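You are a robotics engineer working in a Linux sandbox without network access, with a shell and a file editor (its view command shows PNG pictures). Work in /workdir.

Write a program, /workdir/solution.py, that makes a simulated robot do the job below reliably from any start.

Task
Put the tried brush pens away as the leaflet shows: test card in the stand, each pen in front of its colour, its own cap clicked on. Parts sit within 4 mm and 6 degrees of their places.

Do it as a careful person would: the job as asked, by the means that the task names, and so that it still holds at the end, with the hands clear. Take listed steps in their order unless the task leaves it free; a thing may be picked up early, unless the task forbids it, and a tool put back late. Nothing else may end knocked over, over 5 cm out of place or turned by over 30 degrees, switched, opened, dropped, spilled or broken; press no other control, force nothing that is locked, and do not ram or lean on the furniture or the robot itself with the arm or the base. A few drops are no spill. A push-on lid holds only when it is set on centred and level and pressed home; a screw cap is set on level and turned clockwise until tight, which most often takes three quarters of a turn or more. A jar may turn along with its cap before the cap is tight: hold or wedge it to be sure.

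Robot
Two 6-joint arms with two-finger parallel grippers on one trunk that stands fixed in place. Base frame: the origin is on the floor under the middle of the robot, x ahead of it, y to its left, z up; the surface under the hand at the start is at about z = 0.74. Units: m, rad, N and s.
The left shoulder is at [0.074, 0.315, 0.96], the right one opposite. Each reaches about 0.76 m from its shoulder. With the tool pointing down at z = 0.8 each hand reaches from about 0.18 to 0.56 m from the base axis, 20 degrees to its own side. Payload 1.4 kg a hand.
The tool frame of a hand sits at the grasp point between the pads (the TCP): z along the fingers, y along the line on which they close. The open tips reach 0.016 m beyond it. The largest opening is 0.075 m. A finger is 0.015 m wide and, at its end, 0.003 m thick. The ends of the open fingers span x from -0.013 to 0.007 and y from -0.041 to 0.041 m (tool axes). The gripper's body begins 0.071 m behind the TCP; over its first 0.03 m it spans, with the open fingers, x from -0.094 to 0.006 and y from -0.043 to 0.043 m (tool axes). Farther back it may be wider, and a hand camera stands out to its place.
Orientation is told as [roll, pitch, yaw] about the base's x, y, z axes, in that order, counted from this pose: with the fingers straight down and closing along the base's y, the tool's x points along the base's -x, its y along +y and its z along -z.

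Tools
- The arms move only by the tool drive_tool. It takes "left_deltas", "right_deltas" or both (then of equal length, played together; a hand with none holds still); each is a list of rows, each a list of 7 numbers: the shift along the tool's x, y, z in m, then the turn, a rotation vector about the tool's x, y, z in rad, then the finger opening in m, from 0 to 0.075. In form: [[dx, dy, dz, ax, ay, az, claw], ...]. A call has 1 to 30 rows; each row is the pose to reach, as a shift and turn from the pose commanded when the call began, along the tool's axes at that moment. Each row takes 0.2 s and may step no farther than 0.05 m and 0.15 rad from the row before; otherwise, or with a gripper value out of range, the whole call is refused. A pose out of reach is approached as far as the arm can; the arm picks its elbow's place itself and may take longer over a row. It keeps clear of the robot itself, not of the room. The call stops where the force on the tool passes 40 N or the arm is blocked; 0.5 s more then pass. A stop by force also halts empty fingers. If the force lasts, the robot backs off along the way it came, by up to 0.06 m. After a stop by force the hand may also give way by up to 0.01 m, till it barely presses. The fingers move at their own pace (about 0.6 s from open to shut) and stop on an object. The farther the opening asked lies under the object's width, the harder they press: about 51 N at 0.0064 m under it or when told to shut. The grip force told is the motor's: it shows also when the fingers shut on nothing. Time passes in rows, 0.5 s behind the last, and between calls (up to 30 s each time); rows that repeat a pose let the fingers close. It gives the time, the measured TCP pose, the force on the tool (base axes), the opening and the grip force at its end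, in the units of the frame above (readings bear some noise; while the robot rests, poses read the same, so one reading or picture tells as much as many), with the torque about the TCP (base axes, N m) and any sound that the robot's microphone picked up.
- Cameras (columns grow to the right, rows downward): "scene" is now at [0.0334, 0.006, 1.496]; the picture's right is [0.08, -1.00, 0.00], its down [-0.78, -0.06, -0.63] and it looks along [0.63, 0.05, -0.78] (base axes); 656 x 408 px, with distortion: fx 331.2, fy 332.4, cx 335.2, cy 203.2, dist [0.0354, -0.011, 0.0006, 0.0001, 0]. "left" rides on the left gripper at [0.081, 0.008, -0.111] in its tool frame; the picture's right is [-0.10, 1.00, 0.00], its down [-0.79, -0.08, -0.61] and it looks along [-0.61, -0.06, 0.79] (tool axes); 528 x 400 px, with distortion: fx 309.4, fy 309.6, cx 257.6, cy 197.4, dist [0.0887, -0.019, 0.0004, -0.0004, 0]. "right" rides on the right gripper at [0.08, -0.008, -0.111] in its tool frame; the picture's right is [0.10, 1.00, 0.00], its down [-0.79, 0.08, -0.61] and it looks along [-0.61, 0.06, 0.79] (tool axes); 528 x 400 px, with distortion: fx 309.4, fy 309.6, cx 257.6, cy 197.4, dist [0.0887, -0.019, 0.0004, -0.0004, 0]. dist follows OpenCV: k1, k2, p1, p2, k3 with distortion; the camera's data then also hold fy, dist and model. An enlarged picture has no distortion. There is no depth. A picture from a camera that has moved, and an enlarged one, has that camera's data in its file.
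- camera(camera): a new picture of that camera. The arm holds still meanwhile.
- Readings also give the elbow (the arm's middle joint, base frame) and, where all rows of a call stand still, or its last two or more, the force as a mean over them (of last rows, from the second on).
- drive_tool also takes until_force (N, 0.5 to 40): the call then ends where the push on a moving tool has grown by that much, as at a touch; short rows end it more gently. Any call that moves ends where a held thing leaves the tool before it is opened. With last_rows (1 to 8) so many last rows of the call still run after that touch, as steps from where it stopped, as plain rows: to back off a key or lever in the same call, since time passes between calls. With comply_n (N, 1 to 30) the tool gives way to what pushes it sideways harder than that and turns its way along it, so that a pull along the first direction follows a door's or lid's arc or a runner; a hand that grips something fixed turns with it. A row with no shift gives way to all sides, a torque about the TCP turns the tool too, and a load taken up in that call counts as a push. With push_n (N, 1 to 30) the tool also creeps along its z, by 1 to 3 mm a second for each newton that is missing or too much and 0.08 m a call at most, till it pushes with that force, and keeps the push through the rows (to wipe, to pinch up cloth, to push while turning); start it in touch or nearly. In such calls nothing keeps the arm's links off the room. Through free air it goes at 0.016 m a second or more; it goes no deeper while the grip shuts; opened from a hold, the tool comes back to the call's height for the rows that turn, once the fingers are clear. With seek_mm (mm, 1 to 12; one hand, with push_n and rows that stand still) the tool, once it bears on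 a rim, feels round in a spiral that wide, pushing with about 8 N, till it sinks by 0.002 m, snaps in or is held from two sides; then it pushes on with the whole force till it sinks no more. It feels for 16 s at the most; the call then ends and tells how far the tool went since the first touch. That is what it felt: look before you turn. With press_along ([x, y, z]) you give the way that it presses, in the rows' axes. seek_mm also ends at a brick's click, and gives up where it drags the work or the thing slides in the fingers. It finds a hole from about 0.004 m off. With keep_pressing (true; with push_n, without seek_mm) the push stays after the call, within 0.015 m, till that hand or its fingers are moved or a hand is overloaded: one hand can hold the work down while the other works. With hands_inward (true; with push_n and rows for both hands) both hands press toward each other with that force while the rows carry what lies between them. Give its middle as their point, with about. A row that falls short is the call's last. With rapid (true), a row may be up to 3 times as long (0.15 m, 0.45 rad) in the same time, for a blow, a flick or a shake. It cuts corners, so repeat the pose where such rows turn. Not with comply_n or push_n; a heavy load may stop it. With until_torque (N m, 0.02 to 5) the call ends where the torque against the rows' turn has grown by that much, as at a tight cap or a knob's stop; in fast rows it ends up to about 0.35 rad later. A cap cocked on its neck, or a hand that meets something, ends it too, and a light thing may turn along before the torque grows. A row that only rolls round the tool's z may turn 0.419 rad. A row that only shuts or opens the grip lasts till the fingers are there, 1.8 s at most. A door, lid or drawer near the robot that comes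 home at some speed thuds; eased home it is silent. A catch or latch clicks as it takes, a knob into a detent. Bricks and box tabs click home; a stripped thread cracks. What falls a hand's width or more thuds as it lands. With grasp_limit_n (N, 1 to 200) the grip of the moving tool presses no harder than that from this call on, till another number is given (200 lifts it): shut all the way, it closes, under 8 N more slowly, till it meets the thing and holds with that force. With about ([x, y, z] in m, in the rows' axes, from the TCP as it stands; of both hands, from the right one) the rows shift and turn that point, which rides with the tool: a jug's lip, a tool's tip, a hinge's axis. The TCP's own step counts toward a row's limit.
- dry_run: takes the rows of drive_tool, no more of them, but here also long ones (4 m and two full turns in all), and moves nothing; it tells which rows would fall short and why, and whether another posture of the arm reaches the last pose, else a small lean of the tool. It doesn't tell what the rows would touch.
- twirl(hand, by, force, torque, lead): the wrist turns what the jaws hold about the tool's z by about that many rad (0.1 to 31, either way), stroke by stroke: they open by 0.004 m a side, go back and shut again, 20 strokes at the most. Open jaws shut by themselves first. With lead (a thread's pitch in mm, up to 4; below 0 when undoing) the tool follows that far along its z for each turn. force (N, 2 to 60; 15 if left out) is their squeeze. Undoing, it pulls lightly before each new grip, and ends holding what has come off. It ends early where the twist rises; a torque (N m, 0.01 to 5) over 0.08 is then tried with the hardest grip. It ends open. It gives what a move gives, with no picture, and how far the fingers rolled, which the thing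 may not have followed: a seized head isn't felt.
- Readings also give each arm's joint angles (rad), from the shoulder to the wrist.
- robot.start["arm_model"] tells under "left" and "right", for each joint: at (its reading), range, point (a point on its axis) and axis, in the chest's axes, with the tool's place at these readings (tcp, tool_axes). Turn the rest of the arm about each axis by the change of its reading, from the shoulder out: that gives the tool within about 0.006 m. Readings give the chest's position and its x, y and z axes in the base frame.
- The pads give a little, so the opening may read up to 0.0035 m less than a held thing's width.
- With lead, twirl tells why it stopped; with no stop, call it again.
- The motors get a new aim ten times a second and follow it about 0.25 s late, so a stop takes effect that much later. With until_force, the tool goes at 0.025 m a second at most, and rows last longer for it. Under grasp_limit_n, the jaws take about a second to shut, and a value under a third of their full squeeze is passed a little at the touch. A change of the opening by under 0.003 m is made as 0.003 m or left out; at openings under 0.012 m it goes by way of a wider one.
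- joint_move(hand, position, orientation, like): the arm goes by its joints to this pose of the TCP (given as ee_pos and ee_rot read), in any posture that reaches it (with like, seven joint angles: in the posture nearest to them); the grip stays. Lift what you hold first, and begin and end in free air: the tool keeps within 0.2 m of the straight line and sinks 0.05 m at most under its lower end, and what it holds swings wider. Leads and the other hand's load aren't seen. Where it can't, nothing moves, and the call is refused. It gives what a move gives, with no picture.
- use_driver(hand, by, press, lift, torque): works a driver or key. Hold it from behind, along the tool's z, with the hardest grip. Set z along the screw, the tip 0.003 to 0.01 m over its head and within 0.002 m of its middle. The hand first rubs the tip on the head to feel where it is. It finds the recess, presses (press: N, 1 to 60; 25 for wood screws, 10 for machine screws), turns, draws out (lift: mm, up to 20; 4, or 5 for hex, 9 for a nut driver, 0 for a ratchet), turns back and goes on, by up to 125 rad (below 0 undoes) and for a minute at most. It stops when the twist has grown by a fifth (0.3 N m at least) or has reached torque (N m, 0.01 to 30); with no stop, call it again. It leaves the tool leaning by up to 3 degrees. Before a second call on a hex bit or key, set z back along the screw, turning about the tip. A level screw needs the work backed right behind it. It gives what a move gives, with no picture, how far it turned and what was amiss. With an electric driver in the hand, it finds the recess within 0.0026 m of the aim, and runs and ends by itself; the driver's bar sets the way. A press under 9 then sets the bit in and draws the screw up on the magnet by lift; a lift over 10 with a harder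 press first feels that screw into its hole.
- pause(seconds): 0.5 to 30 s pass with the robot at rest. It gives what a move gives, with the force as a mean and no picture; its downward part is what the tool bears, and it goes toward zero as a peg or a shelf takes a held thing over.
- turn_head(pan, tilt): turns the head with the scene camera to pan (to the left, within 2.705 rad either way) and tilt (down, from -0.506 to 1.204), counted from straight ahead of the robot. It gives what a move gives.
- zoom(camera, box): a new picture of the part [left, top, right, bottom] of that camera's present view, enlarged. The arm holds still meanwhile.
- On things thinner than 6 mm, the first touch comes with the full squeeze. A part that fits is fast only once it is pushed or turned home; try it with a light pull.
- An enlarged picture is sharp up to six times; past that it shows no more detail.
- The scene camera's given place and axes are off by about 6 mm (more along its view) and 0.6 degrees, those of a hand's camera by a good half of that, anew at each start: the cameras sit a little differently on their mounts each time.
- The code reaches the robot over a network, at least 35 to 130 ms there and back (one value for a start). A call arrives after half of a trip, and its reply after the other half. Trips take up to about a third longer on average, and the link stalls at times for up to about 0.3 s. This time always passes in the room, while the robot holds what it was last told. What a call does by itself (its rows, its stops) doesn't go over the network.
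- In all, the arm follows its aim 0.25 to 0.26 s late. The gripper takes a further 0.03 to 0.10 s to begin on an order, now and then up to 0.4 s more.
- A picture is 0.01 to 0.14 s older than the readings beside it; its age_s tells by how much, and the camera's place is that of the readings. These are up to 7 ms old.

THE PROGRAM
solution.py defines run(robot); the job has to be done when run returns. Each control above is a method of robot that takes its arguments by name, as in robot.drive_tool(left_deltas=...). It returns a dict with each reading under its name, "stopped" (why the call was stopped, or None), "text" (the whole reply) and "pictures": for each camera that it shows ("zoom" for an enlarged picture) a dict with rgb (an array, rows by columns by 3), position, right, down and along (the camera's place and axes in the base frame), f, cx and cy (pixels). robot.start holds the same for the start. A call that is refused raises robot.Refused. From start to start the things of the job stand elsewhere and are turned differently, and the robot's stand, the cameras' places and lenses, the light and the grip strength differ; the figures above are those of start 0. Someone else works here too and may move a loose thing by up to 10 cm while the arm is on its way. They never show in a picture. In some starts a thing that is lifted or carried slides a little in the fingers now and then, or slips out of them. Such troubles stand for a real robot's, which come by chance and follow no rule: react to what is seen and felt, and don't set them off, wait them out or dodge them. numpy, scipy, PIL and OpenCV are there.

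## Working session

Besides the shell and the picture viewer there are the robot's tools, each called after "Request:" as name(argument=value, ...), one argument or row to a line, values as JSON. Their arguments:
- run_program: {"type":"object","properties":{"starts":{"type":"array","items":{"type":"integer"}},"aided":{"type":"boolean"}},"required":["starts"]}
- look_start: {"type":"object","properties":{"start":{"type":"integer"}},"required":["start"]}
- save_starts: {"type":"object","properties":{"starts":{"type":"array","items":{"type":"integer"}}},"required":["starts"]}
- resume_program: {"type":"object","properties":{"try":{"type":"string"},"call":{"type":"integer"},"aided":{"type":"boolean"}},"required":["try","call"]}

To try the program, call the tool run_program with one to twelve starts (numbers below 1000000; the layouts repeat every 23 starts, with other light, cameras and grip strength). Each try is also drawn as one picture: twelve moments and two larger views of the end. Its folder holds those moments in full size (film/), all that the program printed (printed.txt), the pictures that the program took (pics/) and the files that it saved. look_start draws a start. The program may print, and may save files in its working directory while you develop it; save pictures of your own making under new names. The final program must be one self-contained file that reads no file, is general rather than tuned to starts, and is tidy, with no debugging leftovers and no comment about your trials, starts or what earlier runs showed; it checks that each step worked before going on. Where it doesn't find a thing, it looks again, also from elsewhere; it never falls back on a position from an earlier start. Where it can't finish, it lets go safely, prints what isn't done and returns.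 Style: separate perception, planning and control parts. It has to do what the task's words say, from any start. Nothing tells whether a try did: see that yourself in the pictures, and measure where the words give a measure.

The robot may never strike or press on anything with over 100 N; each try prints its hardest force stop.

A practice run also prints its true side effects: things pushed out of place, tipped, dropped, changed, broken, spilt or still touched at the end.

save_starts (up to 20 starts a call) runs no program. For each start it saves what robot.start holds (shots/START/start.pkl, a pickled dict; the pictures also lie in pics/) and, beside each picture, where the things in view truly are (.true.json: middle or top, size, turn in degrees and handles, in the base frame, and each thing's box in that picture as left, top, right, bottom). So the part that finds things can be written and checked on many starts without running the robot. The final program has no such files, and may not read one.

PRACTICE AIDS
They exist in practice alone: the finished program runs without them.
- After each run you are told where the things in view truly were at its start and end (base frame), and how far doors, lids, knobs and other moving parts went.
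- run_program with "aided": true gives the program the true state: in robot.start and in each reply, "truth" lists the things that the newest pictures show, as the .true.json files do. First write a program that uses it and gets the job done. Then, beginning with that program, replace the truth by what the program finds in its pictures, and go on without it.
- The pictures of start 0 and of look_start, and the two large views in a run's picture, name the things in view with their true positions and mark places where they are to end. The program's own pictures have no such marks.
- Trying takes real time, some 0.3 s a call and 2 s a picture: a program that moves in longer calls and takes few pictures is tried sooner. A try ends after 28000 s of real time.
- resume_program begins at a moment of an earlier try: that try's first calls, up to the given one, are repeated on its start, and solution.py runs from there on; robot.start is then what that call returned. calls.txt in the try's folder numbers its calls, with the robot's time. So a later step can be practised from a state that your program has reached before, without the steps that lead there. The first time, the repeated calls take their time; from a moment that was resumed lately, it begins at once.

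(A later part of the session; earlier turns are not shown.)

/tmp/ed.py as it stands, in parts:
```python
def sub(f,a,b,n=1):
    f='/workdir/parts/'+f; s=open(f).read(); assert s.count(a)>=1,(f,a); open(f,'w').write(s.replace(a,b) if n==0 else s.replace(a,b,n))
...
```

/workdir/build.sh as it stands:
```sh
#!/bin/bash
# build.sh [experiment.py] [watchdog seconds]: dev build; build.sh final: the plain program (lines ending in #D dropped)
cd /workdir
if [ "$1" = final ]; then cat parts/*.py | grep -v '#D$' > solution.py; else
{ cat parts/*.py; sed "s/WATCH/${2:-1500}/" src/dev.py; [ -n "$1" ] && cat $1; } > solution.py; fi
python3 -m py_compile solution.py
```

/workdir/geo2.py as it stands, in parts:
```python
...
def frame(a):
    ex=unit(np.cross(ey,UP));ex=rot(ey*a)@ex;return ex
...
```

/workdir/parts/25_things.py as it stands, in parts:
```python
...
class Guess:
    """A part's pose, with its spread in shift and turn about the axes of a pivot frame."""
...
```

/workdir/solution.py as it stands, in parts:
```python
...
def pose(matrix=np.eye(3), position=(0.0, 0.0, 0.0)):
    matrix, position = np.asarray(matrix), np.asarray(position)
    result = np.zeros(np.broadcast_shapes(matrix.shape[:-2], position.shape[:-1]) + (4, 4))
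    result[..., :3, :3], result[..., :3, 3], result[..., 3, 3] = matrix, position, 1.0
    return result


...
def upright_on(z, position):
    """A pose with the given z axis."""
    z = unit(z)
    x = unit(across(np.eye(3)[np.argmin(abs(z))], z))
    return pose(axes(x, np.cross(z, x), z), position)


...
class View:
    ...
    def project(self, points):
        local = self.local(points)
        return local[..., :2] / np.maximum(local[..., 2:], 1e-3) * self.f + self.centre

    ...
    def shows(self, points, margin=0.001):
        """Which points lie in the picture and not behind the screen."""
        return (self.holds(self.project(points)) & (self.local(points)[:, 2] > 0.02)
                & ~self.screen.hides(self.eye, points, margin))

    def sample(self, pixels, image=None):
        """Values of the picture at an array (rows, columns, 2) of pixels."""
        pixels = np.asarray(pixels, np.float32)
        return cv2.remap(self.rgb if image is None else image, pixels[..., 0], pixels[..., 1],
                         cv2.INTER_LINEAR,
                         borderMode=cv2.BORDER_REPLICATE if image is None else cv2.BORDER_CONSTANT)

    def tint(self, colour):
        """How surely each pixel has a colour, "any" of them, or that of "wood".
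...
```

```bash
cd /workdir && cat parts/50_setup.py
```

```text
# =============================================================================
# The job
# =============================================================================

STAND_CORNERS = box_corners([STAND_FRONT, -STAND_LENGTH / 2, 0], [STAND_BACK, STAND_LENGTH / 2, 0])[::2]
STAND_RANGE = box_corners([0.38, -0.35, STAND_Z], [0.8, 0.42, STAND_Z])
STAND = block([STAND_FRONT, -STAND_LENGTH / 2, TABLE_Z - STAND_Z], [STAND_BACK, STAND_LENGTH / 2, 0], 0.01)
TILES = [box_corners([x - 0.19, y - 0.26, TABLE_Z], [x + 0.19, y + 0.26, 0.8])
         for x, y in ((0.52, 0.38), (0.44, -0.17), (0.72, -0.3), (0.38, 0.15), (0.45, -0.48), (0.75, 0.45))]
MOST_SETBACKS = 12


class Part:
    """A pen, a cap or the card.

    It has a frame where it rests (None if held or lost) and a seat in the stand. The lean is
    how far the point of a seated pen is off upright.
    """

    def __init__(self, kind, colour):
        self.kind, self.colour = kind, colour
        self.name = "card" if kind is CARD else "%s %s" % (colour, kind.name)
        self.frame, self.seat = None, None
        self.placed, self.lean = False, np.zeros(3)
        self.failed_picks, self.setbacks, self.trouble = [], 0, "not begun"

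    def set_back(self, trouble):
        self.setbacks, self.trouble = self.setbacks + 1, str(trouble)

    @property
    def due(self):
        return not self.placed and self.setbacks < MOST_SETBACKS

    @property
    def corners(self):
        return place(self.frame, self.kind.corners)


class Workplace:
    """The robot at its table: what stands where, and moving about between it."""

    def __init__(self, robot):
        self.rig = Rig(robot)
        self.random = np.random.default_rng(1)
        self.stand = None
        self.card = Part(CARD, "any")
        self.pens, self.caps = ([Part(kind, colour) for colour in COLOURS] for kind in (PEN, CAP))
        self.parts = [self.card, *self.pens, *self.caps]
        self.furniture = {"unknown": Shape(hull(box_corners([0.25, -0.7, TABLE_Z], [1.0, 0.7, 0.87])))}
        self.boards = {}

    def things(self, without=None):
        """The shape of all that is on the table."""
        resting = [part.kind.shape.at(part.frame) for part in self.parts
                   if part.frame is not None and part is not without]
        return sum([*self.furniture.values(), *resting], Shape())

    def things_in_stand(self, without=None):
        return sum([part.kind.shape.at(part.frame) for part in self.parts if part.placed and part is not without],
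                   Shape())

    def loads(self):
        return sum([hand.load.kind.shape.at(hand.tool @ hand.grip) for hand in self.rig.hands.values() if hand.load],
                   Shape())

    def obstacles(self, hand):
        other = self.rig.other(hand)
        shape = ROOM + self.things() + arm_shape(other.arm, other.joints, other.width)
        return shape + other.load.kind.shape.at(other.tool @ other.grip) if other.load else shape

    def carried(self, hand):
        shape = gripper(max(hand.width, hand.opening))
        return shape + hand.load.kind.shape.at(hand.grip) if hand.load else shape

    # ---- moving about

    def travel(self, hand, goal, rest=4, opening=None):
        """Take a hand through free air to some joints; an empty other hand makes way."""
        other = self.rig.other(hand)
        if not hand.command_known:
            hand.anchor()
        if not other.load and clearance(hand.arm, goal, self.carried(hand),
                                        arm_shape(other.arm, other.joints, other.width)) < 0.025:
            self.park(other)
        if opening is not None:
            hand.opening = opening
        route = find_path(hand.arm, hand.goal, goal, self.carried(hand), self.obstacles(hand), self.random)
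        stopped = hand.follow(list(zip(route, route[1:])), 0.2, rest)
        hand.arm.drift = np.zeros(3)
        if stopped:
            raise Setback("the %s hand was stopped on its way: %s" % (hand.name, stopped))

    def park(self, hand):
        side = hand.arm.side
        goal = hand.arm.solve(pointing([0.2, 0.52 * side, 1.0], 0.9 * side, math.pi / 2))[0]
        if joint_distance(goal, hand.goal) > 0.02:
            self.travel(hand, goal, rest=0)
            hand.command_known = False

    def park_hands(self):
        """Park both hands, the higher one first unless it is hemmed in."""
        first, second = sorted(self.rig.hands.values(), key=lambda hand: -hand.tool[2, 3])
        with contextlib.suppress(Setback):
            self.park(first)
        self.park(second)
        self.park(first)

    # ---- getting to know the place

    def find_stand(self):
        rig = self.rig
        stand = locate_stand(rig.look("scene", STAND_RANGE))
        if stand is None:
            raise Setback("the stand is not in sight")
        view = rig.look("scene", place(stand, STAND_CORNERS), 0.02)
        register_on_stand(view, stand, 0.01, 0.01, (0.004, 0.003, 0.002))
        rig.head_error = inverse(rig.head) @ view.frame
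        self.stand = stand
        view = rig.look("scene", place(stand, box_corners([0.08, -0.26, -0.04], [0.3, 0.4, 0.16])), 0.0)
        self.furniture.update(stand=STAND.at(stand), leaflet=LEAFLET.at(find_leaflet(view, stand)[0]))

    def calibrate_hand(self, hand):
        """Learn how an arm truly stands from its camera's sightings of the stand."""
        rig, arm = self.rig, hand.arm
        corners = place(self.stand, STAND_CORNERS)
        outline = place(self.stand, np.vstack([HOLES, HOLES[1:5] + [SLOT_X, 0, 0]]))
        sightings = []
        for _ in range(16):
            options = viewpoints(arm, rig.lenses[hand.name], outline, self.carried(hand), self.obstacles(hand),
                                 self.random, (0.2, 0.4), 0.025 if len(sightings) > 1 else 0.045, 30000)
            if not len(options):
                continue
            self.travel(hand, options[most_telling(arm, [s[0] for s in sightings], options, self.stand)], rest=6)
            view = rig.look(hand.name, corners, 0.015 if len(sightings) > 1 else 0.05)
            sighting = sight_stand(view, self.stand)
            if sighting is not None:
                sightings.append((hand.joints, *sighting))
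                calibrate(arm, sightings)
                if len(sightings) >= 7:
                    return
        raise Setback("the %s camera does not find the stand" % hand.name)

    def views_of(self, tiles):
        """Each tile of the table with a view of it: from the head, and then from a hand."""
        for tile in tiles:
            yield tile, self.rig.look("scene", tile, 0.03)
        for tile in tiles:
            view = self.second_view((tile + 3 * tile.mean(0)) / 4, 0.25)
            if view:
                yield tile, view

    def find_card(self):
        """Find the card in its rest, and from its colours where each part belongs."""
        for tile, view in self.views_of([TILES[i] for i in (2, 1, 4, 5, 0)]):
            frame, score = find_card(view, tile.min(0)[:2], tile.max(0)[:2])
            if score < 0.7:
                continue
            view = self.rig.look(view.camera, place(frame, CARD.corners), 0.05)
            frame, score = find_card(view, frame[:2, 3] - 0.05, frame[:2, 3] + 0.05)
            frame, fit = measure([view], CARD, "any", card_guess(frame))
            colours = CARD.colours(frame, view)
            if colours and fit.support > 0.6:
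                self.card.frame = frame
                self.card.seat = card_in_slot(1, 0.0, SLOT_DEPTH)
                self.furniture["card rest"] = CARD_REST.at(frame)
                for pen, cap in zip(self.pens, self.caps):
                    pen.seat = pose(position=HOLES[colours.index(pen.colour)] - HOLE_DEPTH * UP)
                    cap.seat = shifted(pen.seat, PEN.body * UP)
                return
        self.card.set_back("it is not in sight")

    def decoys(self, part):
        """The shape of what else shows a part's colour."""
        others = [other.kind.shape.at(other.frame) for other in self.parts if other is not part
                  and other.frame is not None and other.colour in (part.colour, "any")]
        return sum(others, self.furniture["leaflet"])

    def spot(self, parts):
        """Rough frames for lost pens and caps; for those found only."""
        found = {}
        for _, view in self.views_of(TILES) if parts else ():
            for part in parts:
                best = found.get(part, (0.3,))[0]
                if best < 0.65:
                    for score, frames in find_cylinders(view, part.kind, part.colour, self.decoys(part))[:1]:
                        score *= 1.0 if view.shows(place(frames[0], 1.1 * part.kind.corners)).all() else 0.7
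                        if score > best:
                            found[part] = (score, frames)
            if len(found) == len(parts) and (view.camera != "scene" or min(s for s, _ in found.values()) >= 0.65):
                break
        return {part: frames for part, (_, frames) in found.items()}

    def second_view(self, points, margin):
        """A view of some points from a hand that looks across the head's line of sight; or None."""
        middle, options = points.mean(0), []
        for hand in self.rig.hands.values():
            if hand.load is None:
                q = viewpoints(hand.arm, self.rig.lenses[hand.name], points, self.carried(hand),
                               self.obstacles(hand), self.random, (0.17, 0.4), 0.03, 6000)
                sights = hand.arm.camera(q)[:, :3, 3] - middle
                apart = norm(np.cross(unit(sights), unit(self.rig.head[:3, 3] - middle)))
                merit = np.minimum(apart, 0.65) - norm(sights) + 0.5 * unit(sights)[:, 2]
                options += zip(merit - 0.2 * joint_distance(q, hand.joints), [hand] * len(q), q)
        if not options:
            return None
        _, hand, q = max(options, key=lambda option: option[0])
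        self.travel(hand, q)
        return self.rig.look(hand.name, points, margin)

    def seek(self, parts):
        """Find lost pens and caps, each from the head and from a hand."""
        self.park_hands()
        rough, groups = {}, []
        for kind in PEN, CAP:
            rough.update(self.spot([part for part in parts if part.kind is kind]))
            for part, frames in rough.items():
                part.frame = frames[0]
        for part in rough:
            group = next((group for group in groups
                          if norm(group[0].corners.mean(0) - part.corners.mean(0)) < 0.14), None)
            groups.append([part]) if group is None else group.append(part)
        clouds = [np.vstack([part.corners for part in group]) for group in groups]
        overviews = [self.rig.look("scene", points, 0.03) for points in clouds]
        self.find_boards()
        for group, points, overview in zip(groups, clouds, overviews):
            views = [view for view in (overview, self.second_view(points, 0.02)) if view]
            for part in group:
                frame, quality = pin_down(views, part.kind, part.colour, rough[part], self.random)
                part.frame = frame if quality > 0.9 else None
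                note('seek', part.name, '%.2f' % quality, off(self, part, frame) if frame is not None else '')  #D
        for part in parts:
            if part.frame is None:
                part.set_back("it is not in sight")

    def find_boards(self):
        """Find the pen rest and the peg board, at first under their parts."""
        for name, board, parts in (("pen rest", PEN_REST, self.pens), ("peg board", PEG_BOARD, self.caps)):
            middles = [part.corners.mean(0) for part in parts if part.frame is not None and not part.placed]
            near = self.boards.get(name, np.median(middles, axis=0) if middles else None)
            if near is not None:
                view = self.rig.look("scene", box_corners(near - [0.12, 0.2, 0], near + [0.12, 0.2, 0]), 0.02)
                frame, score = board.find(view, near, 0.12)
                if score > 0.4:
                    self.boards[name], self.furniture[name] = frame[:3, 3] + TABLE_Z * UP, board.shape.at(frame)

    def look_at_stand(self, stand):
        points = np.vstack([STAND_CORNERS, place(card_in_slot(1, 0.0, SLOT_DEPTH), CARD.corners)])
        contents = self.things_in_stand().at(stand @ inverse(self.stand))
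        return self.rig.look("scene", place(stand, points), 0.02, contents + self.loads())

    def track_stand(self, guess=None):
        """Follow the stand, and what is in it, from where it was or from a guess; tells whether it is there."""
        guess = self.stand if guess is None else guess
        stand = follow_stand(self.look_at_stand(guess), guess)
        note('stand', stand is not None and mm(gap(self.stand, stand)[[0, 1, 5]]))  #D
        if stand is not None:
            self.stand, self.furniture["stand"] = stand, STAND.at(stand)
            for part in self.parts:
                if part.placed:
                    part.frame = stand @ part.seat
        return stand is not None

    def check_stand(self):
        """With the hands out of the way, find the stand where it was, or by its holes or its card."""
        self.park_hands()
        if self.track_stand():
            return
        view = self.rig.look("scene", STAND_RANGE)
        guess = locate_stand(view)
        if guess is None and self.card.placed:
            near, height = self.card.frame[:2, 3], self.card.frame[2, 3]
            guess = find_card(view, near - 0.12, near + 0.12, height)[0] @ inverse(self.card.seat)
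        if guess is not None:
            self.track_stand(guess)

    def check_placed(self):
        """See from the head that what was put away stands in its place."""
        view = self.look_at_stand(self.stand)
        placed = [part for part in self.parts if part.placed]
        for part in placed:
            if part.kind is not CARD:
                if not part.kind.shows_seated(part.frame, view, part.colour):
                    part.frame, part.placed = None, False
            elif placed == [part]:
                view.screen = Shape()
                guess = Guess(part.frame, part.frame, [0.001, 0.004, 0.01], [0.06, 0.06, 0.01])
                frame, fit = measure([view], CARD, "any", guess, self.random)
                part.placed = fit.support > 0.5 and norm(place(frame, CARD.corners) - part.corners).max() < 0.008
                note('  card', '%.2f' % fit.support, mm(fit.x[:6]), mm(norm(place(frame, CARD.corners) - part.corners).max()))  #D
                part.frame = part.frame if part.placed else frame if fit.support > 0.5 else None
            if not part.placed:
                part.set_back("it did not stay there")
                note('NOT SEATED', part.name)  #D

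    def survey(self):
        """See from the head that all parts still are where they were; seek the others."""
        self.check_stand()
        self.check_placed()
        for parts in self.pens, self.caps:
            resting = [part for part in parts if part.frame is not None and not part.placed]
            if resting:
                view = self.rig.look("scene", np.vstack([part.corners for part in resting]), 0.02)
                for part in resting:
                    if (view.shows(part.corners).all()
                            and likeness([view], part.kind, part.colour, part.frame[None])[0] < 0.3):
                        part.frame = None
        if self.card.frame is None and self.card.due:
            self.find_card()
        lost = [part for part in self.pens + self.caps if part.frame is None and part.due]
        if lost:
            self.seek(lost)

    def calibrate(self):
        """Find the stand, and tie both arms to it."""
        self.park_hands()
        self.find_stand()
        stand = self.stand
        for hand in self.rig.hands.values():
            self.calibrate_hand(hand)
            self.park(hand)
        self.check_stand()
        if travel_between(stand, self.stand) > 0.002:
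            raise Setback("the stand was moved")

    def get_to_know(self):
        """Calibrate, with the head turned if need be, and find all the parts."""
        for pans in [], [], [0.0], [0.3], [-0.3]:
            try:
                for pan in pans:
                    self.rig.turn_head(pan, 0.85)
                self.calibrate()
                break
            except TROUBLES as trouble:
                note('SETBACK', trouble)  #D
                reason = trouble
        else:
            raise reason
        for _ in range(3):
            with contextlib.suppress(*TROUBLES):
                self.survey()
            if all(part.frame is not None for part in self.parts):
                break
        if self.card.seat is None:
            raise Setback("the card is not in sight")
        del self.furniture["unknown"]
```

```bash
cd /workdir && sed -n 60,80p parts/25_things.py; sed -n 232,250p parts/25_things.py; sed -n 335,348p parts/25_things.py
```

```text
        axis, side, toward = self.bearings(frame, view)
        angles = np.linspace(-0.65, 0.65, 5)[:, None]
        return frame[:3, 3] + heights[:, None, None] * axis + radius * (np.cos(angles) * toward + np.sin(angles) * side)

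    def marking(self, frame, view, colour):
        """How well a cap's white ring, or a pen's white marks and point, show where this way round has them."""
        heights = np.arange(-0.004, 0.021, 0.0007) if self.length == self.body else np.linspace(0.06, 0.09, 16)
        points = self.facing(frame, view, heights, self.radius)
        rgb = view.sample(view.project(points))
        paleness = rgb.min(-1) / np.maximum(rgb.max(-1), 0.01)
        shown = view.shows(points.reshape(-1, 3)).reshape(points.shape[:2])
        if self.length == self.body:
            band, beside = (np.median(np.where(shown, paleness, unknown), axis=1) for unknown in (0, 1))
            return max((band[4:-4] - np.maximum(beside[:-8], beside[8:])).max(), 0)
        brush = self.facing(frame, view, self.length - np.linspace(0.004, 0.013, 16), 0.001).reshape(-1, 3)
        return (paleness * shown).mean() + (view.sample(view.project(brush), view.tint(colour)) * view.shows(brush)).mean()

    def shows_seated(self, frame, view, colour):
        """Whether its colour shows where it stands clear of the stand and of the card's squares."""
        low, high, least = (0.035, 0.09, 0.2) if self.length > self.body else (0.011, 0.019, 0.5)
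        points = self.facing(frame, view, np.linspace(low, high, 16), self.radius)
def point_score(view, pen, shifts):
    points, weights = point_probes(pen.frame, view)
    return view.sample(view.project(points + shifts[:, None]), view.tint(pen.colour)) @ weights


def point_outline(frame, view):
    """The edges of a pen's top as a view shows them: points, points onward and points inside."""
    axis, side, toward = PEN.bearings(frame, view)
    heights = np.r_[np.arange(0.087, 0.095, 0.0015), np.arange(0.101, 0.13, 0.0015)]
    angles = np.linspace(-0.9, 0.9, 9)[:, None]
    round_about, along = np.cos(angles) * toward + np.sin(angles) * side, np.cos(angles) * side - np.sin(angles) * toward
    radii = np.interp(heights, *POINT_PROFILE.T)
    middles = frame[:3, 3] + np.r_[heights, heights, np.repeat([PEN.body, 0.1185], len(angles))][:, None] * axis
    points = middles + np.vstack([np.outer(np.r_[radii, -radii], side), 0.0052 * round_about, 0.0022 * round_about])
    return points, points + 1e-4 * np.vstack([[axis] * 2 * len(heights), along, along]), middles


def find_point(view, pen):
    """How far across the line of sight a standing pen's point shows from its place, and the doubt; or None."""

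    A cap that stands may also lean on its peg.
    """
    def firm(frame, tilt):
        return Guess(frame, pose(position=place(frame, kind.middle)), [0.005, 0.005, 0.004], [tilt, tilt, 0.15])

    if kind is CAP and is_upright(frame):
        mouth = np.r_[frame[:2, 3], BOARD_Z + 0.002]
        leaning = Guess(upright_on(frame[:3, 2], mouth), pose(position=mouth), [0.005, 0.005, 0.002], [0.25, 0.25, 0.01])
        return [(firm(upright_on(UP, frame[:3, 3]), 0.02), 0.0), (leaning, 0.15)]
    return [(firm(frame, 0.12 if kind is CAP else 0.04), 0.0)]


def card_guess(frame):
```

```bash
cd /workdir && cat > p.py <<'EOF'
from ed import *
f='parts/25_things.py'
sub(f,"""        return (paleness * shown).mean() + (view.sample(view.project(brush), view.tint(colour)) * view.shows(brush)).mean()
""","""        tinted = view.sample(view.project(brush), view.tint(colour))
        return (paleness * shown).mean() + (tinted * view.shows(brush)).mean()
""")
sub(f,"""    round_about, along = np.cos(angles) * toward + np.sin(angles) * side, np.cos(angles) * side - np.sin(angles) * toward
""","""    round_about = np.cos(angles) * toward + np.sin(angles) * side
    along = np.cos(angles) * side - np.sin(angles) * toward
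""")
sub(f,"""        leaning = Guess(upright_on(frame[:3, 2], mouth), pose(position=mouth), [0.005, 0.005, 0.002], [0.25, 0.25, 0.01])
""","""        leaning = Guess(upright_on(frame[:3, 2], mouth), pose(position=mouth),
                        [0.005, 0.005, 0.002], [0.25, 0.25, 0.01])
""")
EOF
cat ed.py; python3 p.py; ./build.sh final; python3 names.py; cp -r parts /workdir/parts_v1; cp solution.py final_v1.py; grep -n "#" solution.py | grep -v "====\|----" | head -40
```

```text
def sub(f,a,b,n=1):
    f='/workdir/parts/'+f; s=open(f).read(); assert s.count(a)>=1,(f,a); open(f,'w').write(s.replace(a,b) if n==0 else s.replace(a,b,n))
def cut(f,a,b,new):
    f='/workdir/parts/'+f; s=open(f).read(); i=s.index(a); j=s.index(b,i+1) if b else len(s); open(f,'w').write(s[:i]+new+s[j:])
undefined []
unused ['run', '__add__', '_']
unknown attrs set()
long [937, 1104, 1202]
20:# Geometry: the parts, rigid motions and the arms
28:# The stand's frame lies on its top, in the middle of the row of holes.
454:# Upper arm, forearm, wrist and its motor: the link, the ends in its frame, and the radius.
482:# Perception
485:# Hue, half the range of hues (degrees) and least saturation.
866:#
867:# A pen's frame lies at its butt and a cap's at its mouth, with z up as they end in the stand.
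868:# The card's lies in the middle of its lower edge, with z up and x out of its back.
990:# Height and radius along a pen's top: its shoulder, a white cone, and a brush of the pen's colour.
1327:# Planning
1331:# The table, the robot's trunk, mast and head, and the bounds on either side.
1451:#
1452:# A grip is the pose of a part in the tool frame. Each kind of part has a handling, which
1453:# knows its grips and how to take it, pass it on and mount it.
1627:    # The turning points of the lower corner's search across the slot, from just over it.
1858:# Control
2066:# The jobTraceback (most recent call last):
  File "/workdir/p.py", line 3, in <module>
    sub(f,"""        return (paleness * shown).mean() + (view.sample(view.project(brush), view.tint(colour)) * view.shows(brush)).mean()
    ~~~^^^^^^^^^^^^^^^^^^^^^^^^^^^^^^^^^^^^^^^^^^^^^^^^^^^^^^^^^^^^^^^^^^^^^^^^^^^^^^^^^^^^^^^^^^^^^^^^^^^^^^^^^^^^^^^^^^^^^^^^^^^^^^^^^
    ""","""        tinted = view.sample(view.project(brush), view.tint(colour))
    ^^^^^^^^^^^^^^^^^^^^^^^^^^^^^^^^^^^^^^^^^^^^^^^^^^^^^^^^^^^^^^^^^^^^^^^^^^^
            return (paleness * shown).mean() + (tinted * view.shows(brush)).mean()
            ^^^^^^^^^^^^^^^^^^^^^^^^^^^^^^^^^^^^^^^^^^^^^^^^^^^^^^^^^^^^^^^^^^^^^^
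    """)
    ^^^^
  File "/workdir/ed.py", line 2, in sub
    f='/workdir/parts/'+f; s=open(f).read(); assert s.count(a)>=1,(f,a); open(f,'w').write(s.replace(a,b) if n==0 else s.replace(a,b,n))
                             ~~~~^^^
FileNotFoundError: [Errno 2] No such file or directory: '/workdir/parts/parts/25_things.py'
```

```bash
cd /workdir && sed -i "s#f='parts/25_things.py'#f='25_things.py'#" p.py && python3 p.py; ./build.sh final; python3 names.py; rm -rf parts_v1; cp -r parts /workdir/parts_v1; cp solution.py final_v1.py; head -40 solution.py
```

```text
undefined []
unused ['run', '__add__', '_']
unknown attrs set()
long []
"""Put the brush pens away: card into the stand, pens into their holes, caps on.

The file has five parts: geometry, perception, planning, control and the job.
The world frame is the base frame as the head camera sees it, levelled on the stand.
"""
import collections
import contextlib
import functools
import itertools
import math

import cv2
import numpy as np
from scipy.optimize import least_squares
from scipy.sparse.csgraph import dijkstra
from scipy.spatial import ConvexHull
from scipy.spatial.transform import Rotation

# =============================================================================
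# Geometry: the parts, rigid motions and the arms
# =============================================================================

HANDS = ("left", "right")
UP = np.array([0.0, 0.0, 1.0])
TABLE_Z = 0.74
STAND_Z = 0.78

# The stand's frame lies on its top, in the middle of the row of holes.
HOLES = np.array([[0.0, 0.042 * (2.5 - i), 0.0] for i in range(6)])
HOLE_RADIUS, HOLE_DEPTH = 0.0073, 0.029
SLOT_X, SLOT_WIDTH, SLOT_DEPTH = 0.0457, 0.004, 0.029
STAND_FRONT, STAND_BACK, STAND_LENGTH = -0.0251, 0.0606, 0.276

CARD_LENGTH, CARD_HEIGHT, CARD_THICKNESS = 0.250, 0.124, 0.003


class Setback(Exception):
    """A step did not work out; it may be tried again."""
```

Request:
run_program(
  starts=[2300,2301,2302,2303,2304,2305,2306,2307,2308,2309,2310,2311],
  aided=false,
)

```text
start 2300: the program ran to its end; ended at 1396 s after 770 calls; force stops 0; side effects: none; picture: runs/030_start2300/film.png
truly, at the start (base frame, m): pen test card middle [0.577, -0.154, 0.808], turned -85.0 degrees; red brush pen middle [0.553, 0.523, 0.76], turned -92.0 degrees; orange brush pen middle [0.547, 0.363, 0.76], turned -92.0 degrees; yellow brush pen middle [0.55, 0.443, 0.76], turned -92.0 degrees; green brush pen middle [0.554, 0.563, 0.76], turned -92.0 degrees; blue brush pen middle [0.548, 0.403, 0.76], turned -92.0 degrees; purple brush pen middle [0.551, 0.483, 0.76], turned -92.0 degrees; red pen cap middle [0.358, -0.084, 0.77], turned -128.0 degrees; orange pen cap middle [0.424, -0.062, 0.755], turned 123.0 degrees; yellow pen cap middle [0.389, -0.044, 0.77], turned -128.0 degrees; green pen cap middle [0.398, -0.115, 0.77], turned -128.0 degrees; blue pen cap middle [0.42, -0.005, 0.77], turned -128.0 degrees; purple pen cap middle [0.459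, -0.036, 0.77], turned -128.0 degrees; wooden peg board middle [0.409, -0.06, 0.75], turned -128.0 degrees; wooden card rest middle [0.575, -0.154, 0.751], turned -85.0 degrees; notched pen rest middle [0.533, 0.463, 0.749], turned -92.0 degrees
truly, at the end (base frame, m): pen test card middle [0.578, 0.129, 0.813], turned -90.0 degrees; red brush pen middle [0.532, 0.234, 0.817], turned -124.0 degrees; orange brush pen middle [0.532, 0.192, 0.817], turned -155.0 degrees; yellow brush pen middle [0.531, 0.15, 0.817], turned -153.0 degrees; green brush pen middle [0.53, 0.109, 0.817], turned -139.0 degrees; blue brush pen middle [0.53, 0.066, 0.817], turned -170.0 degrees; purple brush pen middle [0.53, 0.024, 0.817], turned -170.0 degrees; red pen cap middle [0.532, 0.234, 0.87], turned -97.0 degrees; orange pen cap middle [0.532, 0.192, 0.87], turned -106.0 degrees; yellow pen cap middle [0.531, 0.15, 0.87], turned -98.0 degrees; green pen cap middle [0.53, 0.109, 0.87], turned -113.0 degrees; blue pen cap middle [0.53, 0.066, 0.87], turned -73.0 degrees; purple pen cap middle [0.53, 0.024, 0.87], turned 124.0 degrees; notched pen rest middle [0.533, 0.463, 0.749], turned -92.0 degrees

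start 2301: the program ran to its end; ended at 1507 s after 797 calls; force stops 0; side effects: none; picture: runs/030_start2301/film.png
truly, at the start (base frame, m): pen test card middle [0.689, -0.364, 0.808], turned -80.0 degrees; red brush pen middle [0.534, 0.358, 0.76], turned -81.0 degrees; orange brush pen middle [0.559, 0.2, 0.76], turned -81.0 degrees; yellow brush pen middle [0.546, 0.279, 0.76], turned -81.0 degrees; green brush pen middle [0.527, 0.397, 0.76], turned -81.0 degrees; blue brush pen middle [0.553, 0.239, 0.76], turned -81.0 degrees; purple brush pen middle [0.54, 0.318, 0.76], turned -81.0 degrees; red pen cap middle [0.42, -0.228, 0.77], turned -94.0 degrees; orange pen cap middle [0.455, -0.182, 0.756], turned -124.0 degrees; yellow pen cap middle [0.424, -0.178, 0.77], turned -94.0 degrees; green pen cap middle [0.459, -0.225, 0.756], turned 33.0 degrees; blue pen cap middle [0.409, -0.124, 0.756], turned 157.0 degrees; purple pen cap middle [0.468, -0.147, 0.756], turned -157.0 degrees; wooden peg board middle [0.449, -0.18, 0.75], turned -94.0 degrees; notched pen rest middle [0.526, 0.296, 0.749], turned -81.0 degrees
truly, at the end (base frame, m): pen test card middle [0.68, -0.019, 0.813], turned -90.0 degrees; red brush pen middle [0.632, 0.085, 0.817], turned -169.0 degrees; orange brush pen middle [0.632, 0.043, 0.817], turned 176.0 degrees; yellow brush pen middle [0.632, 0.001, 0.817], turned 176.0 degrees; green brush pen middle [0.632, -0.041, 0.817], turned -153.0 degrees; blue brush pen middle [0.632, -0.083, 0.817], turned -152.0 degrees; purple brush pen middle [0.633, -0.124, 0.817], turned -153.0 degrees; red pen cap middle [0.632, 0.085, 0.87], turned -80.0 degrees; orange pen cap middle [0.632, 0.043, 0.87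], turned 0.0 degrees; yellow pen cap middle [0.632, 0.001, 0.87], turned -169.0 degrees; green pen cap middle [0.632, -0.041, 0.87], turned 1.0 degrees; blue pen cap middle [0.632, -0.083, 0.87], turned 12.0 degrees; purple pen cap middle [0.633, -0.124, 0.87], turned 162.0 degrees

start 2302: the program ran to its end; ended at 1360 s after 745 calls; force stops 0; side effects: none; picture: runs/030_start2302/film.png
truly, at the start (base frame, m): pen test card middle [0.719, -0.392, 0.808], turned -76.0 degrees; red brush pen middle [0.463, 0.247, 0.76], turned -98.0 degrees; orange brush pen middle [0.439, 0.088, 0.76], turned -98.0 degrees; yellow brush pen middle [0.451, 0.168, 0.76], turned -98.0 degrees; green brush pen middle [0.469, 0.286, 0.76], turned -98.0 degrees; blue brush pen middle [0.445, 0.128, 0.76], turned -98.0 degrees; purple brush pen middle [0.457, 0.207, 0.76], turned -98.0 degrees; red pen cap middle [0.448, -0.356, 0.77], turned -69.0 degrees; orange pen cap middle [0.476, -0.291, 0.77], turned -69.0 degrees; yellow pen cap middle [0.416, -0.305, 0.756], turned -98.0 degrees; green pen cap middle [0.475, -0.339, 0.756], turned 45.0 degrees; blue pen cap middle [0.412, -0.263, 0.77], turned -69.0 degrees; purple pen cap middle [0.44, -0.234, 0.756], turned -159.0 degrees; notched pen rest middle [0.437, 0.19, 0.749], turned -98.0 degrees; wooden peg board middle [0.453, -0.3, 0.75], turned -69.0 degrees
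truly, at the end (base frame, m): pen test card middle [0.627, -0.07, 0.813], turned -90.0 degrees; red brush pen middle [0.582, 0.035, 0.817], turned -124.0 degrees; orange brush pen middle [0.583, -0.007, 0.817], turned -169.0 degrees; yellow brush pen middle [0.582, -0.049, 0.817], turned -169.0 degrees; green brush pen middle [0.582, -0.091, 0.817], turned -143.0 degrees; blue brush pen middle [0.582, -0.133, 0.817], turned -126.0 degrees; purple brush pen middle [0.583, -0.175, 0.817], turned -168.0 degrees; red pen cap middle [0.582, 0.035, 0.87], turned -87.0 degrees; orange pen cap middle [0.583, -0.007, 0.87], turned -139.0 degrees; yellow pen cap middle [0.582, -0.049, 0.87], turned 75.0 degrees; green pen cap middle [0.582, -0.091, 0.87], turned 124.0 degrees; blue pen cap middle [0.582, -0.133, 0.87], turned 171.0 degrees; purple pen cap middle [0.583, -0.175, 0.87], turned 160.0 degrees; wooden peg board middle [0.457, -0.303, 0.75], turned -69.0 degrees

start 2303: the program ran to its end; ended at 1409 s after 799 calls; force stops 0; side effects: none; picture: runs/030_start2303/film.png
truly, at the start (base frame, m): pen test card middle [0.743, -0.272, 0.808], turned -62.0 degrees; red brush pen middle [0.539, 0.331, 0.76], turned -102.0 degrees; orange brush pen middle [0.507, 0.175, 0.76], turned -102.0 degrees; yellow brush pen middle [0.523, 0.253, 0.76], turned -102.0 degrees; green brush pen middle [0.547, 0.37, 0.76], turned -102.0 degrees; blue brush pen middle [0.515, 0.214, 0.76], turned -102.0 degrees; purple brush pen middle [0.531, 0.292, 0.76], turned -102.0 degrees; red pen cap middle [0.417, -0.206, 0.77], turned -87.0 degrees; orange pen cap middle [0.464, -0.154, 0.77], turned -87.0 degrees; yellow pen cap middle [0.414,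 -0.156, 0.77], turned -87.0 degrees; green pen cap middle [0.452, -0.227, 0.755], turned -129.0 degrees; blue pen cap middle [0.411, -0.106, 0.77], turned -87.0 degrees; purple pen cap middle [0.461, -0.104, 0.77], turned -87.0 degrees; notched pen rest middle [0.51, 0.276, 0.749], turned -102.0 degrees; wooden peg board middle [0.439, -0.155, 0.75], turned -87.0 degrees
truly, at the end (base frame, m): pen test card middle [0.679, 0.03, 0.813], turned -90.0 degrees; red brush pen middle [0.632, 0.135, 0.817], turned -153.0 degrees; orange brush pen middle [0.632, 0.093, 0.817], turned -148.0 degrees; yellow brush pen middle [0.632, 0.051, 0.817], turned -169.0 degrees; green brush pen middle [0.631, 0.009, 0.817], turned -140.0 degrees; blue brush pen middle [0.631, -0.033, 0.817], turned -169.0 degrees; purple brush pen middle [0.631, -0.075, 0.817], turned -153.0 degrees; red pen cap middle [0.632, 0.135, 0.87], turned -87.0 degrees; orange pen cap middle [0.632, 0.093, 0.87], turned 1.0 degrees; yellow pen cap middle [0.632, 0.051, 0.87], turned 18.0 degrees; green pen cap middle [0.631, 0.009, 0.87], turned -28.0 degrees; blue pen cap middle [0.631, -0.033, 0.87], turned 167.0 degrees; purple pen cap middle [0.631, -0.075, 0.87], turned -134.0 degrees; notched pen rest middle [0.515, 0.275, 0.749], turned -101.0 degrees

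start 2304: the program ran to its end; ended at 1705 s after 971 calls; force stops 0; side effects: none; picture: runs/030_start2304/film.png
truly, at the start (base frame, m): pen test card middle [0.719, -0.323, 0.808], turned -103.0 degrees; red brush pen middle [0.525, 0.34, 0.76], turned -105.0 degrees; orange brush pen middle [0.484, 0.185, 0.76], turned -105.0 degrees; yellow brush pen middle [0.504, 0.263, 0.76], turned -105.0 degrees; green brush pen middle [0.535, 0.379, 0.76], turned -105.0 degrees; blue brush pen middle [0.494, 0.224, 0.76], turned -105.0 degrees; purple brush pen middle [0.515, 0.301, 0.76], turned -105.0 degrees; red pen cap middle [0.43, -0.242, 0.755], turned 97.0 degrees; orange pen cap middle [0.468, -0.179, 0.77], turned -89.0 degrees; yellow pen cap middle [0.419, -0.196, 0.756], turned 116.0 degrees; green pen cap middle [0.468, -0.229, 0.77], turned -89.0 degrees; blue pen cap middle [0.417, -0.13, 0.77], turned -89.0 degrees; purple pen cap middle [0.476, -0.112, 0.755], turned 17.0 degrees; notched pen rest middle [0.492, 0.286, 0.749], turned -105.0 degrees; pink pen stand middle [0.55, -0.02, 0.76], turned -90.0 degrees; wooden peg board middle [0.443, -0.18, 0.75], turned -89.0 degrees
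truly, at the end (base frame, m): pen test card middle [0.576, -0.021, 0.813], turned -90.0 degrees; red brush pen middle [0.532, 0.085, 0.817], turned -169.0 degrees; orange brush pen middle [0.532, 0.043, 0.817], turned -154.0 degrees; yellow brush pen middle [0.532, 0.002, 0.817], turned -148.0 degrees; green brush pen middle [0.532, -0.041, 0.817], turned 162.0 degrees; blue brush pen middle [0.532, -0.082, 0.817], turned -168.0 degrees; purple brush pen middle [0.532, -0.125, 0.817], turned -111.0 degrees; red pen cap middle [0.532, 0.085, 0.87], turned 153.0 degrees; orange pen cap middle [0.532, 0.043, 0.87], turned -178.0 degrees; yellow pen cap middle [0.532, 0.002, 0.87], turned 164.0 degrees; green pen cap middle [0.532, -0.041, 0.87], turned -135.0 degrees; blue pen cap middle [0.532, -0.082, 0.87], turned -104.0 degrees; purple pen cap middle [0.532, -0.125, 0.87], turned -59.0 degrees; notched pen rest middle [0.493, 0.289, 0.749], turned -105.0 degrees

start 2305: the program ran to its end; ended at 1343 s after 708 calls; force stops 0; side effects: none; picture: runs/030_start2305/film.png
truly, at the start (base frame, m): pen test card middle [0.74, -0.35, 0.808], turned -85.0 degrees; red brush pen middle [0.578, 0.38, 0.76], turned -79.0 degrees; orange brush pen middle [0.61, 0.223, 0.76], turned -79.0 degrees; yellow brush pen middle [0.594, 0.302, 0.76], turned -79.0 degrees; green brush pen middle [0.57, 0.42, 0.76], turned -79.0 degrees; blue brush pen middle [0.602, 0.263, 0.76], turned -79.0 degrees; purple brush pen middle [0.586, 0.341, 0.76], turned -79.0 degrees; red pen cap middle [0.492, -0.204, 0.756], turned -55.0 degrees; orange pen cap middle [0.531, -0.161, 0.77], turned -90.0 degrees; yellow pen cap middle [0.481, -0.161, 0.77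], turned -90.0 degrees; green pen cap middle [0.531, -0.211, 0.77], turned -90.0 degrees; blue pen cap middle [0.475, -0.095, 0.756], turned -91.0 degrees; purple pen cap middle [0.521, -0.097, 0.756], turned -22.0 degrees; notched pen rest middle [0.572, 0.318, 0.749], turned -79.0 degrees
truly, at the end (base frame, m): pen test card middle [0.678, -0.019, 0.813], turned -90.0 degrees; red brush pen middle [0.632, 0.085, 0.817], turned -168.0 degrees; orange brush pen middle [0.632, 0.043, 0.817], turned -155.0 degrees; yellow brush pen middle [0.632, 0.001, 0.817], turned -157.0 degrees; green brush pen middle [0.632, -0.041, 0.817], turned -154.0 degrees; blue brush pen middle [0.632, -0.083, 0.817], turned -169.0 degrees; purple brush pen middle [0.632, -0.125, 0.817], turned -169.0 degrees; red pen cap middle [0.632, 0.085, 0.87], turned 19.0 degrees; orange pen cap middle [0.632, 0.043, 0.87], turned -59.0 degrees; yellow pen cap middle [0.632, 0.001, 0.87], turned -30.0 degrees; green pen cap middle [0.632, -0.041, 0.87], turned -151.0 degrees; blue pen cap middle [0.632, -0.083, 0.87], turned 89.0 degrees; purple pen cap middle [0.632, -0.125, 0.87], turned 99.0 degrees

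start 2306: the program ran to its end; ended at 1467 s after 759 calls; force stops 0; side effects: none; picture: runs/030_start2306/film.png
truly, at the start (base frame, m): pen test card middle [0.776, -0.126, 0.808], turned -63.0 degrees; red brush pen middle [0.57, 0.463, 0.76], turned -119.0 degrees; orange brush pen middle [0.493, 0.323, 0.76], turned -119.0 degrees; yellow brush pen middle [0.532, 0.393, 0.76], turned -119.0 degrees; green brush pen middle [0.59, 0.498, 0.76], turned -119.0 degrees; blue brush pen middle [0.512, 0.358, 0.76], turned -119.0 degrees; purple brush pen middle [0.551, 0.428, 0.76], turned -119.0 degrees; red pen cap middle [0.584, -0.192, 0.748], turned -42.0 degrees; orange pen cap middle [0.46, -0.026, 0.77], turned -96.0 degrees; yellow pen cap middle [0.41, -0.021, 0.77], turned -96.0 degrees; green pen cap middle [0.455, -0.075, 0.77], turned -96.0 degrees; blue pen cap middle [0.386, 0.061, 0.748], turned 113.0 degrees; purple pen cap middle [0.465, 0.024, 0.77], turned -96.0 degrees; notched pen rest middle [0.526, 0.419, 0.749], turned -119.0 degrees
truly, at the end (base frame, m): pen test card middle [0.628, 0.131, 0.813], turned -90.0 degrees; red brush pen middle [0.581, 0.236, 0.817], turned -140.0 degrees; orange brush pen middle [0.581, 0.193, 0.817], turned -168.0 degrees; yellow brush pen middle [0.581, 0.152, 0.817], turned -171.0 degrees; green brush pen middle [0.582, 0.109, 0.817], turned -152.0 degrees; blue brush pen middle [0.582, 0.067, 0.817], turned -169.0 degrees; purple brush pen middle [0.582, 0.025, 0.817], turned -153.0 degrees; red pen cap middle [0.581, 0.236, 0.87], turned -175.0 degrees; orange pen cap middle [0.581, 0.193, 0.87], turned 38.0 degrees; yellow pen cap middle [0.581, 0.152, 0.87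], turned -21.0 degrees; green pen cap middle [0.582, 0.109, 0.87], turned -51.0 degrees; blue pen cap middle [0.582, 0.067, 0.87], turned 143.0 degrees; purple pen cap middle [0.582, 0.025, 0.87], turned -66.0 degrees; notched pen rest middle [0.529, 0.424, 0.749], turned -118.0 degrees

start 2307: the program ran to its end; ended at 1202 s after 667 calls; force stops 0; side effects: none; picture: runs/030_start2307/film.png
truly, at the start (base frame, m): pen test card middle [0.62, -0.354, 0.808], turned -109.0 degrees; red brush pen middle [0.493, 0.3, 0.76], turned -70.0 degrees; orange brush pen middle [0.549, 0.15, 0.76], turned -70.0 degrees; yellow brush pen middle [0.521, 0.225, 0.76], turned -70.0 degrees; green brush pen middle [0.48, 0.338, 0.76], turned -70.0 degrees; blue brush pen middle [0.535, 0.188, 0.76], turned -70.0 degrees; purple brush pen middle [0.507, 0.263, 0.76], turned -70.0 degrees; red pen cap middle [0.37, -0.273, 0.756], turned -133.0 degrees; orange pen cap middle [0.447, -0.219, 0.77], turned -103.0 degrees; yellow pen cap middle [0.398, -0.208, 0.77], turned -103.0 degrees; green pen cap middle [0.488, -0.394, 0.748], turned -161.0 degrees; blue pen cap middle [0.409, -0.159, 0.77], turned -103.0 degrees; purple pen cap middle [0.458, -0.17, 0.77], turned -103.0 degrees; wooden peg board middle [0.423, -0.214, 0.75], turned -103.0 degrees; pink pen stand middle [0.55, -0.07, 0.76], turned -90.0 degrees; notched pen rest middle [0.497, 0.238, 0.749], turned -70.0 degrees
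truly, at the end (base frame, m): pen test card middle [0.58, -0.07, 0.813], turned -90.0 degrees; red brush pen middle [0.531, 0.035, 0.817], turned -169.0 degrees; orange brush pen middle [0.532, -0.007, 0.817], turned -169.0 degrees; yellow brush pen middle [0.532, -0.049, 0.817], turned -154.0 degrees; green brush pen middle [0.532, -0.091, 0.817], turned -153.0 degrees; blue brush pen middle [0.532, -0.133, 0.817], turned 175.0 degrees; purple brush pen middle [0.532, -0.175, 0.817], turned 176.0 degrees; red pen cap middle [0.531, 0.035, 0.87], turned 74.0 degrees; orange pen cap middle [0.532, -0.007, 0.87], turned 152.0 degrees; yellow pen cap middle [0.532, -0.049, 0.87], turned -177.0 degrees; green pen cap middle [0.532, -0.091, 0.87], turned -56.0 degrees; blue pen cap middle [0.532, -0.133, 0.87], turned 108.0 degrees; purple pen cap middle [0.532, -0.175, 0.87], turned 123.0 degrees

start 2308: the program ran to its end; ended at 1214 s after 635 calls; force stops 0; side effects: none; picture: runs/030_start2308/film.png
truly, at the start (base frame, m): pen test card middle [0.697, -0.274, 0.808], turned -122.0 degrees; red brush pen middle [0.401, 0.388, 0.76], turned -66.0 degrees; orange brush pen middle [0.467, 0.242, 0.76], turned -66.0 degrees; yellow brush pen middle [0.434, 0.315, 0.76], turned -66.0 degrees; green brush pen middle [0.385, 0.424, 0.76], turned -66.0 degrees; blue brush pen middle [0.451, 0.279, 0.76], turned -66.0 degrees; purple brush pen middle [0.418, 0.351, 0.76], turned -66.0 degrees; red pen cap middle [0.363, -0.245, 0.77], turned -121.0 degrees; orange pen cap middle [0.432, -0.228, 0.77], turned -121.0 degrees; yellow pen cap middle [0.389, -0.202, 0.77], turned -121.0 degrees; green pen cap middle [0.406, -0.271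, 0.77], turned -121.0 degrees; blue pen cap middle [0.427, -0.149, 0.755], turned -163.0 degrees; purple pen cap middle [0.458, -0.185, 0.77], turned -121.0 degrees; wooden peg board middle [0.411, -0.215, 0.75], turned -121.0 degrees; pink pen stand middle [0.55, 0.03, 0.76], turned -90.0 degrees; notched pen rest middle [0.41, 0.326, 0.749], turned -66.0 degrees
truly, at the end (base frame, m): pen test card middle [0.579, 0.03, 0.813], turned -90.0 degrees; red brush pen middle [0.532, 0.135, 0.817], turned -169.0 degrees; orange brush pen middle [0.532, 0.093, 0.817], turned -136.0 degrees; yellow brush pen middle [0.532, 0.051, 0.817], turned -169.0 degrees; green brush pen middle [0.532, 0.009, 0.817], turned -153.0 degrees; blue brush pen middle [0.532, -0.033, 0.817], turned -150.0 degrees; purple brush pen middle [0.532, -0.074, 0.817], turned -157.0 degrees; red pen cap middle [0.532, 0.135, 0.87], turned -151.0 degrees; orange pen cap middle [0.532, 0.093, 0.87], turned 180.0 degrees; yellow pen cap middle [0.532, 0.051, 0.87], turned 148.0 degrees; green pen cap middle [0.532, 0.009, 0.87], turned 133.0 degrees; blue pen cap middle [0.532, -0.033, 0.87], turned 135.0 degrees; purple pen cap middle [0.532, -0.074, 0.87], turned -123.0 degrees; notched pen rest middle [0.413, 0.321, 0.749], turned -65.0 degrees

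start 2309: the program ran to its end; ended at 1156 s after 642 calls; force stops 0; side effects: none; picture: runs/030_start2309/film.png
truly, at the start (base frame, m): pen test card middle [0.779, -0.196, 0.808], turned -120.0 degrees; red brush pen middle [0.458, 0.435, 0.76], turned -88.0 degrees; orange brush pen middle [0.465, 0.276, 0.76], turned -88.0 degrees; yellow brush pen middle [0.462, 0.355, 0.76], turned -88.0 degrees; green brush pen middle [0.456, 0.475, 0.76], turned -88.0 degrees; blue brush pen middle [0.463, 0.315, 0.76], turned -88.0 degrees; purple brush pen middle [0.46, 0.395, 0.76], turned -88.0 degrees; red pen cap middle [0.361, -0.144, 0.77], turned -90.0 degrees; orange pen cap middle [0.429, -0.095, 0.756], turned 35.0 degrees; yellow pen cap middle [0.361, -0.094, 0.77], turned -90.0 degrees; green pen cap middle [0.411, -0.145, 0.77], turned -90.0 degrees; blue pen cap middle [0.361, -0.044, 0.77], turned -90.0 degrees; purple pen cap middle [0.411, -0.045, 0.77], turned -90.0 degrees; notched pen rest middle [0.443, 0.375, 0.749], turned -88.0 degrees; pink pen stand middle [0.6, 0.08, 0.76], turned -90.0 degrees; wooden peg board middle [0.386, -0.095, 0.75], turned -90.0 degrees
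truly, at the end (base frame, m): pen test card middle [0.626, 0.081, 0.813], turned -90.0 degrees; red brush pen middle [0.582, 0.185, 0.817], turned -169.0 degrees; orange brush pen middle [0.581, 0.143, 0.817], turned -124.0 degrees; yellow brush pen middle [0.582, 0.102, 0.817], turned -140.0 degrees; green brush pen middle [0.582, 0.06, 0.817], turned -112.0 degrees; blue brush pen middle [0.582, 0.018, 0.817], turned -159.0 degrees; purple brush pen middle [0.582, -0.025, 0.817], turned -170.0 degrees; red pen cap middle [0.582, 0.185, 0.87], turned -60.0 degrees; orange pen cap middle [0.581, 0.143, 0.87], turned 0.0 degrees; yellow pen cap middle [0.582, 0.102, 0.87], turned -6.0 degrees; green pen cap middle [0.582, 0.06, 0.87], turned 22.0 degrees; blue pen cap middle [0.582, 0.018, 0.87], turned 16.0 degrees; purple pen cap middle [0.582, -0.025, 0.87], turned -132.0 degrees; notched pen rest middle [0.444, 0.372, 0.749], turned -87.0 degrees

start 2310: the program ran to its end; ended at 1239 s after 695 calls; force stops 0; side effects: none; picture: runs/030_start2310/film.png
truly, at the start (base frame, m): pen test card middle [0.798, -0.316, 0.808], turned -118.0 degrees; red brush pen middle [0.571, 0.382, 0.76], turned -98.0 degrees; orange brush pen middle [0.549, 0.224, 0.76], turned -98.0 degrees; yellow brush pen middle [0.56, 0.303, 0.76], turned -98.0 degrees; green brush pen middle [0.577, 0.422, 0.76], turned -98.0 degrees; purple brush pen middle [0.566, 0.343, 0.76], turned -98.0 degrees; red pen cap middle [0.458, -0.268, 0.755], turned -129.0 degrees; orange pen cap middle [0.544, -0.297, 0.755], turned -67.0 degrees; yellow pen cap middle [0.489, -0.246, 0.77], turned -121.0 degrees; green pen cap middle [0.517, -0.325, 0.755],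 turned 178.0 degrees; blue pen cap middle [0.515, -0.204, 0.77], turned -121.0 degrees; purple pen cap middle [0.558, -0.23, 0.77], turned -121.0 degrees; wooden peg board middle [0.511, -0.259, 0.75], turned -121.0 degrees; notched pen rest middle [0.545, 0.325, 0.749], turned -98.0 degrees; pink pen stand middle [0.6, -0.02, 0.76], turned -90.0 degrees
truly, at the end (base frame, m): pen test card middle [0.628, -0.021, 0.813], turned -90.0 degrees; red brush pen middle [0.582, 0.084, 0.817], turned 170.0 degrees; orange brush pen middle [0.582, 0.043, 0.817], turned -155.0 degrees; yellow brush pen middle [0.582, 0.001, 0.817], turned -152.0 degrees; green brush pen middle [0.582, -0.041, 0.817], turned -152.0 degrees; blue brush pen middle [0.582, -0.083, 0.817], turned -169.0 degrees; purple brush pen middle [0.581, -0.125, 0.817], turned -169.0 degrees; red pen cap middle [0.582, 0.084, 0.87], turned -30.0 degrees; orange pen cap middle [0.582, 0.043, 0.87], turned 107.0 degrees; yellow pen cap middle [0.582, 0.001, 0.87], turned 164.0 degrees; green pen cap middle [0.582, -0.041, 0.87], turned 163.0 degrees; blue pen cap middle [0.582, -0.083, 0.87], turned -151.0 degrees; purple pen cap middle [0.581, -0.125, 0.87], turned -136.0 degrees

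start 2311: the program ran to its end; ended at 1268 s after 705 calls; force stops 0; side effects: none; picture: runs/030_start2311/film.png
truly, at the start (base frame, m): pen test card middle [0.664, -0.269, 0.808], turned -115.0 degrees; red brush pen middle [0.486, 0.41, 0.76], turned -63.0 degrees; orange brush pen middle [0.559, 0.268, 0.76], turned -63.0 degrees; yellow brush pen middle [0.522, 0.339, 0.76], turned -63.0 degrees; green brush pen middle [0.467, 0.446, 0.76], turned -63.0 degrees; blue brush pen middle [0.541, 0.304, 0.76], turned -63.0 degrees; purple brush pen middle [0.504, 0.375, 0.76], turned -63.0 degrees; red pen cap middle [0.44, -0.295, 0.77], turned -95.0 degrees; orange pen cap middle [0.495, -0.25, 0.77], turned -95.0 degrees; yellow pen cap middle [0.445, -0.246, 0.77], turned -95.0 degrees; green pen cap middle [0.5, -0.313, 0.755], turned 83.0 degrees; blue pen cap middle [0.458, -0.206, 0.756], turned 149.0 degrees; purple pen cap middle [0.499, -0.2, 0.77], turned -95.0 degrees; pink pen stand middle [0.6, 0.03, 0.76], turned -90.0 degrees; wooden peg board middle [0.47, -0.248, 0.75], turned -95.0 degrees; notched pen rest middle [0.497, 0.349, 0.749], turned -63.0 degrees
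truly, at the end (base frame, m): pen test card middle [0.629, 0.029, 0.813], turned -90.0 degrees; red brush pen middle [0.582, 0.135, 0.817], turned -139.0 degrees; orange brush pen middle [0.582, 0.093, 0.817], turned -169.0 degrees; yellow brush pen middle [0.581, 0.05, 0.817], turned -140.0 degrees; green brush pen middle [0.582, 0.008, 0.817], turned -168.0 degrees; blue brush pen middle [0.582, -0.033, 0.817], turned 177.0 degrees; purple brush pen middle [0.581, -0.075, 0.817], turned -169.0 degrees; red pen cap middle [0.582, 0.135, 0.87], turned 30.0 degrees; orange pen cap middle [0.582, 0.093, 0.87], turned -157.0 degrees; yellow pen cap middle [0.581, 0.05, 0.87], turned -173.0 degrees; green pen cap middle [0.582, 0.008, 0.87], turned -15.0 degrees; blue pen cap middle [0.582, -0.033, 0.87], turned 43.0 degrees; purple pen cap middle [0.581, -0.075, 0.87], turned -157.0 degrees; notched pen rest middle [0.504, 0.336, 0.749], turned -63.0 degrees
```

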